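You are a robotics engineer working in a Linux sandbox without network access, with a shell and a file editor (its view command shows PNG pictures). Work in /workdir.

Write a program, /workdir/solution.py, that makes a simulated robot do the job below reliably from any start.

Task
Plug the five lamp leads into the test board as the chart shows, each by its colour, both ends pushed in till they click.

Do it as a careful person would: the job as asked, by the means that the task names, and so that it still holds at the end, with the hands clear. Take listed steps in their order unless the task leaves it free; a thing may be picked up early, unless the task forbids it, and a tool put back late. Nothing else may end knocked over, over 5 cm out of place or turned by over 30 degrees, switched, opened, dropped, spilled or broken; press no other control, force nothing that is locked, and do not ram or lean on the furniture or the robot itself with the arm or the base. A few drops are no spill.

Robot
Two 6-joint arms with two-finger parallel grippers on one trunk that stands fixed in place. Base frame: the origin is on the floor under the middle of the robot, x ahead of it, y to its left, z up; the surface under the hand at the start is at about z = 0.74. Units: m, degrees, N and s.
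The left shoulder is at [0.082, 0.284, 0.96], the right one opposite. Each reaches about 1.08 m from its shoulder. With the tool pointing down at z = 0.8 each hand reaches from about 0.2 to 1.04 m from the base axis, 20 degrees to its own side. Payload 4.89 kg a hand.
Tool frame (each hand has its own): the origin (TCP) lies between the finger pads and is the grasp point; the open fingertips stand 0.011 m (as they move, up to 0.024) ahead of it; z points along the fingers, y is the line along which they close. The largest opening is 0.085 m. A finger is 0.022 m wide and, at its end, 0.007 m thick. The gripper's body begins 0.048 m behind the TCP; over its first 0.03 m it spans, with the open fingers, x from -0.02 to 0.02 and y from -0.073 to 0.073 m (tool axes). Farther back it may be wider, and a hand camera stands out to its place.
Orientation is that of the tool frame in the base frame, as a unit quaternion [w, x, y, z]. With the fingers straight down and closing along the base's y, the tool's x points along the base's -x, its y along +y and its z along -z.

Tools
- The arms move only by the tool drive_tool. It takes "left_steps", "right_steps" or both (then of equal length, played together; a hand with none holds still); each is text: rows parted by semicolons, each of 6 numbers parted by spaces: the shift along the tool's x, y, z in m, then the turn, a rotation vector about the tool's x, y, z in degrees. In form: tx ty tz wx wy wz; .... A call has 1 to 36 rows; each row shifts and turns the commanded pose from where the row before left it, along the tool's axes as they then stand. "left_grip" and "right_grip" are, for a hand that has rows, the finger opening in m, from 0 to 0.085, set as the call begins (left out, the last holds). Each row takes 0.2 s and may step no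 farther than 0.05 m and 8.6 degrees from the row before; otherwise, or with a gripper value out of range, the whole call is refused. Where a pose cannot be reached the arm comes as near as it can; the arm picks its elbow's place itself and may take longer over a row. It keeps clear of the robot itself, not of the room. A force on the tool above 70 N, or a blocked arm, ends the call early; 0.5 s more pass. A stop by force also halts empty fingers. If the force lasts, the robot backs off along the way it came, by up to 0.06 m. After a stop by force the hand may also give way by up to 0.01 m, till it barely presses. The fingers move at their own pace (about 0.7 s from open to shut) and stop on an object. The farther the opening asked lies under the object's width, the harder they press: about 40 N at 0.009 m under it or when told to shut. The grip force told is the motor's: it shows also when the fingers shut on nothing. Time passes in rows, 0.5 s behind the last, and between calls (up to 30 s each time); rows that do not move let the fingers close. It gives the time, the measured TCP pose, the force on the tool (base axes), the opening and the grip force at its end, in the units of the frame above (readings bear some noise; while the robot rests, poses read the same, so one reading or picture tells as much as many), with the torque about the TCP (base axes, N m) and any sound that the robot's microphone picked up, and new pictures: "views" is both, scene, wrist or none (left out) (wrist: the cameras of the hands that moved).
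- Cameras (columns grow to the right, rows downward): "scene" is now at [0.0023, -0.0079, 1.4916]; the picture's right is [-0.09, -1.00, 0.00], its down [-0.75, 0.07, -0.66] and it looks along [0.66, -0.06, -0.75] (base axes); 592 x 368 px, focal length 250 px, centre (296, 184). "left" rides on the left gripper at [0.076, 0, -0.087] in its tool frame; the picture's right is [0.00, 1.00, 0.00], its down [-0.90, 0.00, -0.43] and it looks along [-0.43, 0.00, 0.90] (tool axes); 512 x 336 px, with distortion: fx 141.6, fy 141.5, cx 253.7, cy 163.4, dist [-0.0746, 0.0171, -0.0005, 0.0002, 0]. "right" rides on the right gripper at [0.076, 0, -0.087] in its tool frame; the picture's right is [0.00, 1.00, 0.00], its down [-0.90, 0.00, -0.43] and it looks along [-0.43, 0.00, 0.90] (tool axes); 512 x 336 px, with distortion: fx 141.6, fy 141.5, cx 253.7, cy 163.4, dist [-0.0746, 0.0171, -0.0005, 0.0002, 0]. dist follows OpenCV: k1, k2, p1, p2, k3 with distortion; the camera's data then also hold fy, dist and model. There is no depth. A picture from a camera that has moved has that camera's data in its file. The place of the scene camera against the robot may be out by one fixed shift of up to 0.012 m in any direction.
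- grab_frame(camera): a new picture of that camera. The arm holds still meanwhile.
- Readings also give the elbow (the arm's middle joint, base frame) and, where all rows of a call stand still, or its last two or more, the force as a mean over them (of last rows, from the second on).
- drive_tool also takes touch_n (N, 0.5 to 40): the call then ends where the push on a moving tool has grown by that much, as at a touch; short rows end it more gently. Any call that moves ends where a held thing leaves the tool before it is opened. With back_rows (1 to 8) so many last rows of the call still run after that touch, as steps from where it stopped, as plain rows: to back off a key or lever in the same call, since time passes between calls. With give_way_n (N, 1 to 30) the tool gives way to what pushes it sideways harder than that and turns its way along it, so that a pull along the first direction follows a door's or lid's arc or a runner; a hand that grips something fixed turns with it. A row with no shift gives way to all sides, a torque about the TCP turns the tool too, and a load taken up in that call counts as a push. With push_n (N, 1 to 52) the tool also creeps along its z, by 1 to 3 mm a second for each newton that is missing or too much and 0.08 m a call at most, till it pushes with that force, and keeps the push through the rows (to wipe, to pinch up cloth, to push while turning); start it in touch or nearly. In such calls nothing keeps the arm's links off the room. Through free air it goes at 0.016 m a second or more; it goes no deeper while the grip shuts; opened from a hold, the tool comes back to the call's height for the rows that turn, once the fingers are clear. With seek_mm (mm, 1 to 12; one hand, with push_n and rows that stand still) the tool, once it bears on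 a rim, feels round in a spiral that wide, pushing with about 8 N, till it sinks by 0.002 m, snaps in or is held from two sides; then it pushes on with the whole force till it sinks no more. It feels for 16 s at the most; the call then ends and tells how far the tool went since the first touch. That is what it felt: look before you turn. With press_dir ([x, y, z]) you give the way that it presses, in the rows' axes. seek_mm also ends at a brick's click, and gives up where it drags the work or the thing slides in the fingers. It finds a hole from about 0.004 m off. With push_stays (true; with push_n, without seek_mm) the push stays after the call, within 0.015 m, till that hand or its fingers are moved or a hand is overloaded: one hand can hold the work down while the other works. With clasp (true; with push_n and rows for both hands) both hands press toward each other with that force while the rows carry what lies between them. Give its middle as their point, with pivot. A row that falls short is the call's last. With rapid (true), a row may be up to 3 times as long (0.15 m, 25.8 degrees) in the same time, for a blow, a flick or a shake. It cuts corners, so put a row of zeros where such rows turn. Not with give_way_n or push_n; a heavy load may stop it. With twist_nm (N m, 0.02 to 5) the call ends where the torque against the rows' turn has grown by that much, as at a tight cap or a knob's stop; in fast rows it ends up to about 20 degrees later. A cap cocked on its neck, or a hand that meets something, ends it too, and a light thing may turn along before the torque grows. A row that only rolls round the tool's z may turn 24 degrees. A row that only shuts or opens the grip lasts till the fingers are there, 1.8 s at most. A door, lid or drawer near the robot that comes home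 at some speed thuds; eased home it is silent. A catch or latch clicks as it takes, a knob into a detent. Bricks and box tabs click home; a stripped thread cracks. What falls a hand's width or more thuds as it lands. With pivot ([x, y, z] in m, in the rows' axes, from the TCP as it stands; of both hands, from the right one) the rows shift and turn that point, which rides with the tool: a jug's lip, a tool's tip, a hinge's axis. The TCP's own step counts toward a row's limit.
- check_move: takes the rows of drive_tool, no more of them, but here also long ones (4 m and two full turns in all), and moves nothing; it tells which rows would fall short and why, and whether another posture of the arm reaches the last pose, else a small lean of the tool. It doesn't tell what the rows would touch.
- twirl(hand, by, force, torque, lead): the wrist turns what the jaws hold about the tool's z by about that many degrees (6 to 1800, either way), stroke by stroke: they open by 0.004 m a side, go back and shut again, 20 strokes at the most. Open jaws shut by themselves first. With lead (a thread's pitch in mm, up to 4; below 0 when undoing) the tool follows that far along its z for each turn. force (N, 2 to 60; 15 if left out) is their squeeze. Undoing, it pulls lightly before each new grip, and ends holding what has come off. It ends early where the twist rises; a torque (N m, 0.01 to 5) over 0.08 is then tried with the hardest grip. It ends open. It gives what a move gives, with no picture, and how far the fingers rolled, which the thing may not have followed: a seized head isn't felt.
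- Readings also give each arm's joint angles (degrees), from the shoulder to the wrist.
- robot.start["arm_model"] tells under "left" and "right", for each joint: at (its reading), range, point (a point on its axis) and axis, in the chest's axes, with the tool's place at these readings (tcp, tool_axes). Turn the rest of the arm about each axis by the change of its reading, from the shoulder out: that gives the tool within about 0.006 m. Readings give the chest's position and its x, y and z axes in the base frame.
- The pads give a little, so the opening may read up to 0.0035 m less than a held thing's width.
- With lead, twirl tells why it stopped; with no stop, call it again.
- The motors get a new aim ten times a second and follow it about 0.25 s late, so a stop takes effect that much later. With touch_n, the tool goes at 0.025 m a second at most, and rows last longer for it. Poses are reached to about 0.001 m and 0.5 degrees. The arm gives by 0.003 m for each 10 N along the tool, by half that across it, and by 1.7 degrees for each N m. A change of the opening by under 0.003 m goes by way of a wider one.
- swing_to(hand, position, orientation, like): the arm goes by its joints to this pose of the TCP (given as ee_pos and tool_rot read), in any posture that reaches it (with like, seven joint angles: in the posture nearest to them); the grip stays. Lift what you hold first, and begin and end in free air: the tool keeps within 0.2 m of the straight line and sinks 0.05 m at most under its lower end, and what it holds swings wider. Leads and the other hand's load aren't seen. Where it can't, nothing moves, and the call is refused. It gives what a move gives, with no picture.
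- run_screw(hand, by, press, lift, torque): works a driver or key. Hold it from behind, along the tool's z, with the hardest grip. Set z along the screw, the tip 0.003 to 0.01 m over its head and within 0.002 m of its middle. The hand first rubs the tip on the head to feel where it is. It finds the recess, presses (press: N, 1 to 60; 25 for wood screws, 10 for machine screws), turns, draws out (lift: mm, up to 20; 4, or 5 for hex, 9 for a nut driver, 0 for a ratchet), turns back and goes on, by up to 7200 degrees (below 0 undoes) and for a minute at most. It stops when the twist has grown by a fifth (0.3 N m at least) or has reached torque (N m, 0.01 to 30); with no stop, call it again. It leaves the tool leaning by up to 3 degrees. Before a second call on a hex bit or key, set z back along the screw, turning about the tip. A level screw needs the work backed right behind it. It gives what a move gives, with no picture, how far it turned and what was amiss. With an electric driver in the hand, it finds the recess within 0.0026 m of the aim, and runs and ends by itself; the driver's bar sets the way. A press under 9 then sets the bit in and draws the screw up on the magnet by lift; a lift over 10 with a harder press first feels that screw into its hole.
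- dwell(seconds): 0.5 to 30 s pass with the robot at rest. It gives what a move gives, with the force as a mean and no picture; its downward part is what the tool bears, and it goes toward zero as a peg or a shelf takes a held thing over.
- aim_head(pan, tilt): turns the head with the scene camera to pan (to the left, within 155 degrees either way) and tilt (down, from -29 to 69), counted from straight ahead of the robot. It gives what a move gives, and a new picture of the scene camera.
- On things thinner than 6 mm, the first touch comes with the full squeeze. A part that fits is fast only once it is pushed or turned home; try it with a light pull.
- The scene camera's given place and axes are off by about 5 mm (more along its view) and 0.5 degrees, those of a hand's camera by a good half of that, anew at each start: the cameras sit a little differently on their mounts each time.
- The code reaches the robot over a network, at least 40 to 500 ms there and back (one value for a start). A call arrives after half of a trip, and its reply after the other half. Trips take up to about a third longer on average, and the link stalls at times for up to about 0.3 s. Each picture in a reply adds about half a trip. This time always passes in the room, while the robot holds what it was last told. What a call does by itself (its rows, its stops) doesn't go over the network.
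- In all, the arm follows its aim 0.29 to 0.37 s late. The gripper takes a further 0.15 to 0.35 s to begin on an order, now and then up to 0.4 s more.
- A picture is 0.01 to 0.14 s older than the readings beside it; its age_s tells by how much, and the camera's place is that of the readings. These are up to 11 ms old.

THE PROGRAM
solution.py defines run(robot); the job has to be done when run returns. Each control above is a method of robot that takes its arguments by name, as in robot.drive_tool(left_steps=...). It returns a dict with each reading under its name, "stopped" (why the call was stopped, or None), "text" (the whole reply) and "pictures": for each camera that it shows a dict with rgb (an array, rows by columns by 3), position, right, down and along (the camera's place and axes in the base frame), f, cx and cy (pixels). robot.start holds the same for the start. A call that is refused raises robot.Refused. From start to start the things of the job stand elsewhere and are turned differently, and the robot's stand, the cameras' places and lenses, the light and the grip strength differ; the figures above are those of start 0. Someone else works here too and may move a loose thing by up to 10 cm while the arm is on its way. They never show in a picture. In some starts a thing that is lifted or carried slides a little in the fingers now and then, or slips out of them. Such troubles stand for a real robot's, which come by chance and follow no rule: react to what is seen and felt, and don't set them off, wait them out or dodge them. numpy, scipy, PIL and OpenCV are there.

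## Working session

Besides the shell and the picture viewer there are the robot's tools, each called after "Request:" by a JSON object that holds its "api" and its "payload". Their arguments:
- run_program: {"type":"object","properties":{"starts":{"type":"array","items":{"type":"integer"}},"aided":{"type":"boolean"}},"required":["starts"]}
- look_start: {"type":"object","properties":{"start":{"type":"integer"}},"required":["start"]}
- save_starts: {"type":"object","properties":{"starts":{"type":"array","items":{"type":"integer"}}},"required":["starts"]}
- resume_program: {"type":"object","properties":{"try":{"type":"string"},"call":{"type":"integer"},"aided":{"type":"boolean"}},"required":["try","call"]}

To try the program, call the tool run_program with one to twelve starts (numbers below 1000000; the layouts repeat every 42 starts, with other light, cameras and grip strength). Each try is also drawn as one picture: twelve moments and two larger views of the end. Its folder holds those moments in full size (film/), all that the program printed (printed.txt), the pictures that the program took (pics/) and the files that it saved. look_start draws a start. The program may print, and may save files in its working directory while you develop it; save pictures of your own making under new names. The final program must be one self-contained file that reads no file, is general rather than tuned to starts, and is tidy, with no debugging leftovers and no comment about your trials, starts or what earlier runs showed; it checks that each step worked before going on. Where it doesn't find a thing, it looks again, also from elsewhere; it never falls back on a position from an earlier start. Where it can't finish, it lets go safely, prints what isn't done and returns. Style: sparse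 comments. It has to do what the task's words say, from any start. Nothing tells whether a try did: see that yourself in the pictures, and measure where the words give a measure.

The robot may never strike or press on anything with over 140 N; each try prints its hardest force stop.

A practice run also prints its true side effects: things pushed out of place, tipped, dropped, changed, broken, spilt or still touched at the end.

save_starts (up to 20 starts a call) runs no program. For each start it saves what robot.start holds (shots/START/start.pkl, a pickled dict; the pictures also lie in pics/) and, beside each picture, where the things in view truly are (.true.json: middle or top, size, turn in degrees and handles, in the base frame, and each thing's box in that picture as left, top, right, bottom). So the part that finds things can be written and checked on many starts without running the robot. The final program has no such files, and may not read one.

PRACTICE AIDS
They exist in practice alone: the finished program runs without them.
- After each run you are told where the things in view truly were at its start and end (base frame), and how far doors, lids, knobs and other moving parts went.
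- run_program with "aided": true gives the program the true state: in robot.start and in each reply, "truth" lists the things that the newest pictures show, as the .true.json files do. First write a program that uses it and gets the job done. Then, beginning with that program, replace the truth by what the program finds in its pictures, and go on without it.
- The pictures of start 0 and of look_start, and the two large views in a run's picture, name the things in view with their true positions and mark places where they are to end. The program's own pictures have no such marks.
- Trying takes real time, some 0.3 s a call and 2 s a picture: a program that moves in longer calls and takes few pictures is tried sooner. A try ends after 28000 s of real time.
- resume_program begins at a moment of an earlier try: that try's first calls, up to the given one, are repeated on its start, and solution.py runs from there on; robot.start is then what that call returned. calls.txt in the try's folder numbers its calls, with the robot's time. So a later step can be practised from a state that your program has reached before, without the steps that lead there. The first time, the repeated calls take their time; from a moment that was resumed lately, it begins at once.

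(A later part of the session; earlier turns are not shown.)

```bash
cd /workdir/dev; ls; cat mk.sh final.sh; wc -l parts/* 2>/dev/null; wc -l /workdir/solution.py
```

```text
008_start0.pk
008_start12.pk
a.txt
a0.txt
a1.txt
base.py
cam.py
dbg.py
e1.py
e2.py
e3.py
e4.py
e5.py
e6.py
e7.py
fake.py
final.sh
ih2.pk
inhand.pk
kin0.py
lib.py
m.png
m1.py
m2.png
m2.py
m3.py
m4.py
mk.sh
mont.py
parts
parts_015
parts_019
parts_020
parts_021
pv.py
rec.py
sc.py
show.py
st.py
stats.py
strays.pk
strays2.pk
sv.py
t1.py
t10.py
t11.py
t12.py
t13.py
t14.py
t15.py
t16.py
t17.py
t18.py
t19.py
t2.py
t20.py
t21.py
t22.py
t23.py
t24.py
t25.py
t26.py
t27.py
t28.py
t29.py
t3.py
t30.py
t31.py
t32.py
t33.py
t34.py
t35.py
t36.py
t37.py
t38.py
t39.py
t4.py
t40.py
t41.py
t42.py
t43.py
t44.py
t5.py
t6.py
t7.py
t8.py
t9.py
tl.py
tr.py
vv.py
why.py
x0.py
x1.py
x2.py
x3.py
cd /workdir/dev; cat parts/p*.py rec.py dbg.py > ../solution.py; python -c "import ast;ast.parse(open('/workdir/solution.py').read())"
cd /workdir/dev; python - <<'P'
import glob,re,ast
src=''.join(open(f).read() for f in sorted(glob.glob('parts/p*.py')))
src=re.sub(r'(?m)^ *TRACE\(.*\)\n','',src)
src=src.replace('reply = self.call(**{self.name + "_steps": "0 0','self.call(**{self.name + "_steps": "0 0')
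src=re.sub(r'\n{4,}','\n\n\n',src).rstrip()+'\n'
assert 'TRACE' not in src
ast.parse(src)
open('/workdir/solution.py','w').write(src)
P
  115 parts/p0_geom.py
  136 parts/p1_robot.py
  196 parts/p2_board.py
  294 parts/p3_plugs.py
  270 parts/p4_arm.py
  268 parts/p5_plan.py
  564 parts/p6_job.py
 1843 total
1909 /workdir/solution.py
```

```bash
cd /workdir/dev; cat parts/p0_geom.py parts/p1_robot.py parts/p2_board.py
```

```text
"""Plugs the five lamp leads into the test board as the chart shows."""
import collections
import itertools

import cv2
import numpy as np
from scipy import ndimage as ndi
from scipy.optimize import least_squares, linear_sum_assignment
from scipy.spatial.transform import Rotation

X, Y, UP = np.eye(3)
DOWN = np.diag([-1.0, 1.0, -1.0])
HANDS = ("left", "right")
SIDE = {"left": 1.0, "right": -1.0}
COLOURS = ("red", "yellow", "green", "blue", "black")


# ---------------------------------------------------------------- geometry

def norm(v):
    return np.linalg.norm(v, axis=-1)


def unit(v):
    return v / np.maximum(norm(v), 1e-12)[..., None]


def turn(axis, degrees):
    return Rotation.from_rotvec(np.multiply.outer(np.radians(degrees), unit(np.asarray(axis, float)))).as_matrix()


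def exp_rot(w):
    return Rotation.from_rotvec(w).as_matrix()


def log_rot(R):
    return Rotation.from_matrix(R).as_rotvec()


def frame(z, x):
    """Axes with the given z and with x as near as possible to the given x."""
    z = unit(np.asarray(z, float))
    x = unit(x - z * np.sum(x * z, -1)[..., None])
    return np.stack([x, np.cross(z, x), z + 0 * x], -1)


def heading(degrees):
    a = np.radians(degrees)
    return np.stack([np.cos(a), np.sin(a), 0 * a], -1)


def azimuth(v):
    return np.degrees(np.arctan2(v[..., 1], v[..., 0]))


def wrap(degrees):
    return (degrees + 180.0) % 360.0 - 180.0


def level(v):
    return v * [1.0, 1.0, 0.0]


def grid(*axes):
    return np.stack(np.meshgrid(*axes, indexing="ij"), -1).reshape(-1, len(axes))


class Pose:
    def __init__(self, p, R):
        self.p, self.R = np.asarray(p, float), np.asarray(R, float)

    def __matmul__(self, other):
        if isinstance(other, Pose):
            return Pose(self.p + self.R @ other.p, self.R @ other.R)
        return np.asarray(other, float) @ self.R.T + self.p

    def inv(self):
        return Pose(-self.R.T @ self.p, self.R.T)

    def local(self, points):
        return (points - self.p) @ self.R

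    def moved(self, shift):
        return Pose(self.p + shift, self.R)

    def nudged(self, v):
        return self @ Pose(v[:3], exp_rot(v[3:6]))

    def toward(self, other, share):
        return Pose(self.p + share * (other.p - self.p), self.R @ exp_rot(share * log_rot(self.R.T @ other.R)))

    def gap(self, other):
        return norm(other.p - self.p), np.degrees(norm(log_rot(self.R.T @ other.R)))


def box_distance(points, half):
    d = np.abs(points) - half
    return norm(np.maximum(d, 0)) + np.minimum(d.max(-1), 0)


def climb(score, seeds, spread, rounds, climbers=16, tries=256, shrink=0.78):
    """Annealed random search from the best seeds, dropping the weaker climbers on the way: best point and score."""
    rng = np.random.default_rng(0)
    points, values = seeds, np.concatenate([score(seeds[i:i + 1000]) for i in range(0, len(seeds), 1000)])
    for i in range(rounds):
        order = np.argsort(-values)[:max(1, climbers >> max(0, i - 2))]
        steps = rng.normal(size=(len(order), max(12, tries // len(order)), len(spread)))
        steps *= rng.uniform(0.2, 1.2, steps.shape[:2] + (1,)) * (rng.random(steps.shape) < 0.7)
        steps[:, 0] = 0
        new = points[order, None] + steps * spread * shrink ** i
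        scores = score(new.reshape(-1, len(spread))).reshape(len(order), -1)
        points, values = new[np.arange(len(order)), scores.argmax(1)], scores.max(1)
    return points[values.argmax()], values.max()


# ---------------------------------------------------------------- the robot's body

FINGER_HALF = 0.011
CAMERA_AT = np.array([0.076, 0.0, -0.087])
CAMERA_TILT = 25.5


def finger_reach(gap):
    return 0.0246 - 1.85 * gap ** 2 + 0.02 * min(gap, 0.085 - gap)


def hand_boxes(gap):
    """Boxes (low corner, high corner) in the tool frame that enclose the hand."""
    g, tip = gap / 2, finger_reach(gap)
    boxes = [((-0.02, -0.036, -0.10), (0.02, 0.036, -0.049)),
             ((-0.055, -0.018, -0.12), (-0.03, 0.018, -0.082)),
             ((0.062, -0.018, -0.113), (0.093, 0.018, -0.092)),
             ((0.062, -0.018, -0.095), (0.084, 0.018, -0.081))]
    for x, y0, y1, z0, z1 in ((FINGER_HALF, g, g + 0.0075, tip - 0.038, tip),
                              (FINGER_HALF, g, g + 0.014, tip - 0.044, tip - 0.007),
                              (0.014, g - 0.001, g + 0.034, tip - 0.06, tip - 0.043),
                              (0.019, min(g, 0.012 + g / 3), 0.05 + g * 0.6, tip - 0.08, tip - 0.06),
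                              (0.02, min(g, 0.012), 0.064 + g * 0.22, -0.08, tip - 0.08)):
        boxes += [((-x, y0, z0), (x, y1, z1)), ((-x, -y1, z0), (x, -y0, z1))]
    return np.array(boxes)


class Kinematics:
    """Closed-form inverse kinematics of one arm, with its wrist the way round it starts."""

    def __init__(self, model, chest, side):
        points, axes = np.array(model["point"]) + chest, np.array(model["axis"])
        self.side, self.base, across = side, points[0], axes[1]
        self.upper = norm(np.cross(points[3] - points[1], across))
        self.fore = norm(np.cross(points[4] - points[3], across))
        self.offset = (points[5] - points[0]) @ across
        self.link = (points[6] - points[5]) @ axes[5] * side
        self.hand = norm(np.array(model["tcp"]) + chest - points[5] - axes[5] * side * self.link)
        self.limits = np.array(model["range"])[[0, 1, 3, 4, 5, 6]]

    def solve(self, p, R):
        """Joint angles, how far they are from their limits, and balls (centres, radii) round the links."""
        z = R[..., 2]
        wrist = p - self.hand * z
        r = wrist - self.base
        swing = azimuth(r) - np.degrees(np.arcsin(np.clip(self.offset / norm(level(r)), -1, 1)))
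        ahead = heading(swing)
        across = np.cross(UP, ahead)
        link = unit(np.cross(z, across))
        a, b = np.sum((r - self.link * link) * ahead, -1), (r - self.link * link)[..., 2]
        bend = np.arccos(np.clip((a * a + b * b - self.upper ** 2 - self.fore ** 2) / (2 * self.upper * self.fore), -1, 1))
        lean = np.arctan2(a, b) - np.arctan2(self.fore * np.sin(bend), self.upper + self.fore * np.cos(bend))
        pitch = np.degrees(lean + bend - np.arctan2(np.sum(link * ahead, -1), link[..., 2])) + 90
        middle = self.limits[3].mean()
        yaw = np.degrees(np.arccos(np.clip(-self.side * np.sum(z * across, -1), -1, 1)))
        roll = self.side * np.degrees(np.arctan2(-np.sum(R[..., 1] * link, -1), -np.sum(R[..., 0] * link, -1)))
        joints = np.stack([-self.side * swing, np.degrees(lean), np.degrees(bend), wrap(pitch - middle) + middle, yaw, roll], -1)
        room = np.minimum(joints - self.limits[:, 0], self.limits[:, 1] - joints).min(-1)
        room = np.minimum(room, np.minimum(np.degrees(bend) - 14, np.minimum(yaw, 180 - yaw) - 22))
        elbow = self.base + self.upper * (np.sin(lean)[..., None] * ahead + np.cos(lean)[..., None] * UP)
        knee = wrist - self.link * link
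        end = knee - self.offset * across
        balls = [(p - d * z, 0.041) for d in (0.13, 0.155, 0.18, 0.21)]
        balls += [(wrist, 0.047), (wrist - 0.022 * z, 0.044), (wrist - 0.05 * link, 0.043), (knee, 0.047),
                  (knee - 0.022 * link, 0.044), ((knee + end) / 2, 0.043), (end, 0.047), (end - 0.02 * self.side * -across, 0.044)]
        balls += [(end + s * (elbow - end), 0.045) for s in (0.15, 0.3, 0.5, 0.75)] + [(elbow, 0.065)]
        return joints, room, np.stack([c for c, _ in balls], -2), np.array([radius for _, radius in balls])

    def forward(self, joints):
        swing, lean, bend, pitch, yaw, roll = np.radians(joints)
        ahead = heading(-self.side * np.degrees(swing))
        across = np.cross(UP, ahead)
        along = lambda angle: np.sin(angle) * ahead + np.cos(angle) * UP
        link = along(lean + bend - pitch + np.pi / 2)
        wrist = self.base + self.upper * along(lean) + self.fore * along(lean + bend) + self.offset * across + self.link * link
        z = np.sin(yaw) * np.cross(across, link) - self.side * np.cos(yaw) * across
        return Pose(wrist + self.hand * z, frame(z, self.side * np.sin(roll) * np.cross(z, link) - np.cos(roll) * link))

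    def sweep(self, start, goal, straight=False):
        """Poses between two poses with all joints turning evenly, or only turned so and set on the straight line."""
        a, b = self.solve(*stack([start, goal]))[0]
        n = int(np.ceil(max(np.abs(b - a).max() / 7.5, start.gap(goal)[0] / 0.036, start.gap(goal)[1] / 7, 1)))
        poses = [self.forward(a + (b - a) * i / n) for i in range(1, n)] + [goal]
        return [Pose(p, pose.R) for p, pose in zip(np.linspace(start.p, goal.p, n + 1)[1:], poses)] if straight else poses


def camera_pose(picture):
    axes = np.array([picture["right"], picture["down"], picture["along"]], float).T
    return Pose(picture["position"], Rotation.from_matrix(axes).as_matrix())


class View:
    """A picture with its camera."""

    def __init__(self, picture, pose, tool=None, gap=None):
        self.rgb, self.pose = np.asarray(picture["rgb"], np.float32), pose
        self.f = np.array([picture["f"], picture.get("fy", picture["f"])], float)
        self.c = np.array([picture["cx"], picture["cy"]], float) - 0.5
        self.dist = np.array(picture.get("dist", np.zeros(5)), float)
        self.tool, self.gap = tool, gap
        self.free = np.ones(self.rgb.shape[:2], np.float32)
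        if tool is not None:
            self.mask_hand()

    def mask_hand(self):
        boxes = hand_boxes(self.gap)
        for low, high in [boxes[0], ((-0.04, -0.04, -0.2), (0.03, 0.04, -0.095)), *boxes[4:]]:
            points = grid(*(np.linspace(a, b, 4) for a, b in zip(low, high)))
            hull = cv2.convexHull(np.clip(self.project(self.tool @ points), -2000, 2000).astype(np.float32))
            cv2.fillConvexPoly(self.free, np.round(hull * 8).astype(np.int32), 0.0, shift=3)

    def project(self, points, pose=None):
        q = (pose or self.pose).local(points)
        xy = q[..., :2] / np.maximum(q[..., 2:], 1e-3)
        x, y = xy[..., 0], xy[..., 1]
        r = np.minimum(x * x + y * y, 6.0)
        k1, k2, p1, p2, k3 = self.dist
        g = 1 + r * (k1 + r * (k2 + r * k3))
        bent = np.stack([x * g + 2 * p1 * x * y + p2 * (r + 2 * x * x), y * g + p1 * (r + 2 * y * y) + 2 * p2 * x * y], -1)
        return bent * self.f + self.c

    def rays(self, pixels):
        K = np.array([[self.f[0], 0, self.c[0]], [0, self.f[1], self.c[1]], [0, 0, 1]])
        xy = cv2.undistortPointsIter(np.asarray(pixels, float).reshape(-1, 1, 2), K, self.dist, None, None, (3, 30, 1e-8))[:, 0]
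        return unit(np.c_[xy, np.ones(len(xy))] @ self.pose.R.T)

    def hits(self, pixels, z):
        rays = self.rays(pixels)
        return self.pose.p + rays * (z - self.pose.p[2]) / np.minimum(rays[:, 2:], -1e-3)

    def sample(self, image, points, smooth=cv2.INTER_LINEAR):
        """The image at where a 2-D array of points in the room is seen."""
        uv = self.project(points).astype(np.float32)
        return cv2.remap(image, uv[..., 0], uv[..., 1], smooth, borderValue=0)


# ---------------------------------------------------------------- board and chart

TABLE_Z = 0.74
BOARD_HALF = np.array([0.10, 0.16])
BOARD_HEIGHT = 0.04
ROW = {"holder": 0.06, "flat": -0.044}
COLUMNS = np.array([0.12, 0.06, 0.0, -0.06, -0.12])
SOCKETS = np.array([[ROW[kind], v, 0.0] for kind in ("holder", "flat") for v in COLUMNS])


def plane(pose, us, vs):
    u, v = np.meshgrid(us, vs, indexing="ij")
    return pose @ np.stack([u, v, 0 * u], -1)


def bezel(kind, u, v):
    """Signed distance from the outline of a socket's dark surround."""
    if kind == "holder":
        return np.hypot(u, v) - 0.015
    return np.maximum(np.abs(u) - 0.01, np.abs(v) - 0.015)


def board_print(u, v):
    """How dark the board's top is expected to be, from 0 to 1."""
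    dark = 0.0
    for column in COLUMNS:
        w = v - column
        for kind in ROW:
            dark = np.maximum(dark, bezel(kind, u - ROW[kind], w) < 0)
        dark = np.maximum(dark, 0.6 * ((np.abs(u + 0.080) < 0.013) & (np.abs(w) < 0.007)))
        dark = np.maximum(dark, 0.6 * ((np.abs(u - 0.031) < 0.008) & (np.abs(w) < 0.018)))
    return np.maximum(dark, 0.3 * ((np.abs(u - 0.002) < 0.005) & (np.abs(v) < 0.095)))


def find_board(view):
    """Rough pose of the board's top, and how well it matches."""
    res = 0.004
    xs, ys = np.arange(0.25, 1.2, res), np.arange(-0.6, 0.6, res)
    grey = view.sample(view.rgb.mean(2), plane(Pose([0, 0, TABLE_Z + BOARD_HEIGHT], np.eye(3)), xs, ys))
    du, dv = np.meshgrid(np.arange(-28, 29) * res, np.arange(-42, 43) * res, indexing="ij")
    best = (-1.0, None)
    for yaw in np.arange(-40, 40.1, 1.5):
        c, s = np.cos(np.radians(yaw)), np.sin(np.radians(yaw))
        model = cv2.GaussianBlur(1 - board_print(c * du + s * dv, c * dv - s * du).astype(np.float32), (0, 0), 1.0)
        match = cv2.matchTemplate(grey, model, cv2.TM_CCOEFF_NORMED)
        i, j = np.unravel_index(np.argmax(match), match.shape)
        if match[i, j] > best[0]:
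            best = (match[i, j], Pose([xs[i + 28], ys[j + 42], TABLE_Z + BOARD_HEIGHT], turn(UP, yaw)))
    return best[1], best[0]


def see_sockets(view, board, reach):
    """Pixels of the sockets that the view shows in full, by socket number."""
    res, half = 0.0005, 38
    n = half + int(reach / res)
    steps = np.arange(-n, n + 1) * res
    u, v = np.meshgrid(steps[n - half:n + half + 1], steps[n - half:n + half + 1], indexing="ij")
    grey, found = view.rgb.mean(2), {}
    for k, centre in enumerate(SOCKETS):
        edge = bezel("holder" if k < 5 else "flat", u, v)
        at = Pose(board @ centre, board.R)
        points = plane(at, steps, steps)
        model = np.tanh(edge / 0.001).astype(np.float32)
        ring = ((edge > -0.004) & (edge < 0.0035)).astype(np.float32)
        match = np.nan_to_num(cv2.matchTemplate(view.sample(grey, points, cv2.INTER_CUBIC), model, cv2.TM_CCOEFF_NORMED, mask=ring),
                              nan=0, posinf=0, neginf=0)
        i, j = np.unravel_index(np.argmax(match), match.shape)
        if match[i, j] < 0.85 or min(i, j) == 0 or max(i, j) == len(match) - 1:
            continue
        if view.sample(view.free, points[i:i + 2 * half, j:j + 2 * half]).min() < 0.5:
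            continue
        peak = [0.5 * (m[0] - m[2]) / (m[0] - 2 * m[1] + m[2]) for m in (match[i - 1:i + 2, j], match[i, j - 1:j + 2])]
        found[k] = view.project(at @ [(i + peak[0] + half - n) * res, (j + peak[1] + half - n) * res, 0])
    return found


def calibrate(views, mounts, board):
    """Fits the board's pose and the hand cameras' mounts to the sockets seen in views[hand]; tells the miss in pixels."""
    x = np.r_[board.p, azimuth(board.R[:, 0]), np.zeros(12)]

    def unpack(x):
        return Pose(x[:3], turn(UP, x[3])), {"left": mounts["left"].nudged(x[4:10]), "right": mounts["right"].nudged(x[10:])}

    for reach in (0.022, 0.008, 0.003):
        seen, (board, fitted) = [], unpack(x)
        for hand in HANDS:
            for view in views[hand]:
                view.pose = view.tool @ fitted[hand]
                found = see_sockets(view, board, reach)
                if found:
                    seen.append((hand, view, SOCKETS[list(found)], np.array(list(found.values()))))

        def errors(x):
            board, fitted = unpack(x)
            misses = [(view.project(board @ points, view.tool @ fitted[hand]) - pixels).ravel()
                      for hand, view, points, pixels in seen]
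            return np.concatenate(misses + [x[4:] * np.tile([20, 20, 20, 10, 10, 10], 2)])

        fit = least_squares(errors, x, loss="soft_l1", f_scale=0.3, x_scale="jac")
        x = fit.x
    enough = all(sum(len(points) > 3 for name, _, points, _ in seen if name == hand) >= 3 for hand in HANDS)
    return *unpack(x), np.median(np.abs(fit.fun)) if enough else np.inf


CHART_SIZE = np.array([0.297, 0.42])
CHART_LEAN = 28.0
CHART_COLUMNS = 0.0745 * np.array([2.0, 1.0, 0.0, -1.0, -2.0])
CHART_ROW = {"holder": 0.205, "flat": 0.091}
CHART_MARKS = (0.236, 0.009, 0.023, 0.55), (CHART_ROW["flat"], 0.004, 0.017, 0.8), (0.055, 0.015, 0.008, 0.6)


def chart_pose(x):
    """The sheet's frame: origin in the middle of its foot, x up the sheet, y to the left."""
    return Pose([x[0], x[1], TABLE_Z], turn(UP, x[2]) @ turn(Y, CHART_LEAN - 90))


def chart_print(u, v):
    dark = 0.3 * ((np.abs(u - 0.018) < 0.005) | (np.abs(u - 0.274) < 0.007)) * (np.abs(v) < 0.18)
    dark = np.maximum(dark, 0.15 * (np.abs(u - 0.15) < 0.035) * (np.abs(v) < 0.15))
    for column in CHART_COLUMNS:
        w = np.abs(v - column)
        dark = np.maximum(dark, np.hypot(u - CHART_ROW["holder"], w) < 0.0155)
        for row, height, width, ink in CHART_MARKS:
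            dark = np.maximum(dark, ink * ((np.abs(u - row) < height) & (w < width)))
    return dark


def find_chart(views, seeds):
    """The chart's place (x, y, turn) and how well it matches."""
    u, v = np.meshgrid(np.arange(0.002, 0.295, 0.002), np.arange(-0.2, 0.201, 0.002), indexing="ij")
    model = ndi.gaussian_filter(chart_print(u, v), 2.0)[3::6, 4::6].ravel()
    sheet = np.stack([u, v, 0 * u], -1)[3::6, 4::6].reshape(-1, 3) @ turn(Y, CHART_LEAN - 90).T
    blurs = [0.003 * view.f[0] / norm(chart_pose(seeds.mean(0)).p - view.pose.p) for view in views]
    inks = [-cv2.GaussianBlur(view.rgb.min(2), (0, 0), blur) for view, blur in zip(views, blurs)]

    def score(xs):
        points = sheet @ turn(UP, -xs[:, 2]) + np.c_[xs[:, :2], np.full(len(xs), TABLE_Z)][:, None]
        total = 0
        for view, ink in zip(views, inks):
            a, w = view.sample(ink, points), view.sample(view.free, points) + 1e-6
            a, b = [k - (k * w).sum(1, keepdims=True) / w.sum(1, keepdims=True) for k in (a, model)]
            total += (a * b * w).sum(1) / np.sqrt((a * a * w).sum(1) * (b * b * w).sum(1) + 1e-9) * np.sqrt(w.mean(1))
        return total / len(views)

    return climb(score, seeds, np.array([0.008, 0.008, 3.0]), 10, tries=160)


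def read_chart(view, chart):
    """For each colour, the column of its round socket and of its flat port; None if the picture leaves doubt."""
    clues, columns = Clues(view), {}
    for kind, half in (("holder", 0.008), ("flat", 0.0025)):
        fit = np.zeros((5, 5))
        for j, column in enumerate(CHART_COLUMNS):
            points = plane(chart, CHART_ROW[kind] + np.arange(-0.012, 0.0121, 0.001), column + np.arange(-0.009, 0.0091, 0.003))
            for i, colour in enumerate(COLOURS):
                rows = view.sample(clues.paint[colour] * view.free, points).mean(1)
                fit[i, j] = ndi.uniform_filter1d(rows, int(2 * half / 0.001), mode="constant").max()
        fit[COLOURS.index("black")] *= 1 - np.delete(fit, COLOURS.index("black"), 0).max(0)
        chosen = linear_sum_assignment(-fit)
        if fit[chosen].min() < 0.3:
            return None
        columns.update({(colour, kind): j for colour, j in zip(COLOURS, chosen[1])})
    return columns


class Ground:
    """Where the table is bare, from a picture with the arms out of the way."""

    STEP = 0.005

    def __init__(self, view, board):
        self.origin = board @ Pose([-0.4, -0.8, -BOARD_HEIGHT], np.eye(3))
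        us, vs = np.arange(0, 0.8, self.STEP), np.arange(0, 1.6, self.STEP)
        points = plane(self.origin, us, vs)
        rgb, (u, v, _) = view.sample(view.rgb, points) + 1, board.local(points).transpose(2, 0, 1)
        grey = rgb.mean(2)
        tint = cv2.GaussianBlur(rgb / grey[..., None], (0, 0), 0.8)
        sample = (np.abs(u + BOARD_HALF[0] + 0.05) < 0.025) & (np.abs(v) < BOARD_HALF[1])
        like = (norm(tint - np.median(tint[sample], 0)) < 0.09) & (np.abs(np.log(grey / np.median(grey[sample]))) < 0.5)
        labels = ndi.label(ndi.binary_opening(ndi.binary_closing(like, iterations=3), iterations=3))[0]
        table = ndi.binary_fill_holes((labels == np.bincount(labels[sample]).argmax()) | (np.abs(u) < 0.15) & (np.abs(v) < 0.2))
        bare = like & (np.abs(np.log(grey / ndi.median_filter(grey, 13))) < 0.15)
        self.inside = ndi.distance_transform_edt(table) * self.STEP
        self.map = ndi.gaussian_filter(1.0 - bare, 0.018 / self.STEP) + 3 * np.clip(1 - self.inside / 0.06, 0, 1)

    def read(self, image, points, beyond):
        return ndi.map_coordinates(image, np.moveaxis(self.origin.local(points)[..., :2], -1, 0) / self.STEP, order=1, cval=beyond)

    def on_table(self, points):
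        return self.read(self.inside, points, 0.0) > 0.012

    def clutter(self, points):
        """0 on open table, about 0.2 among cables, over 1 near the table's edge."""
        return self.read(self.map, points, 4.0)
```

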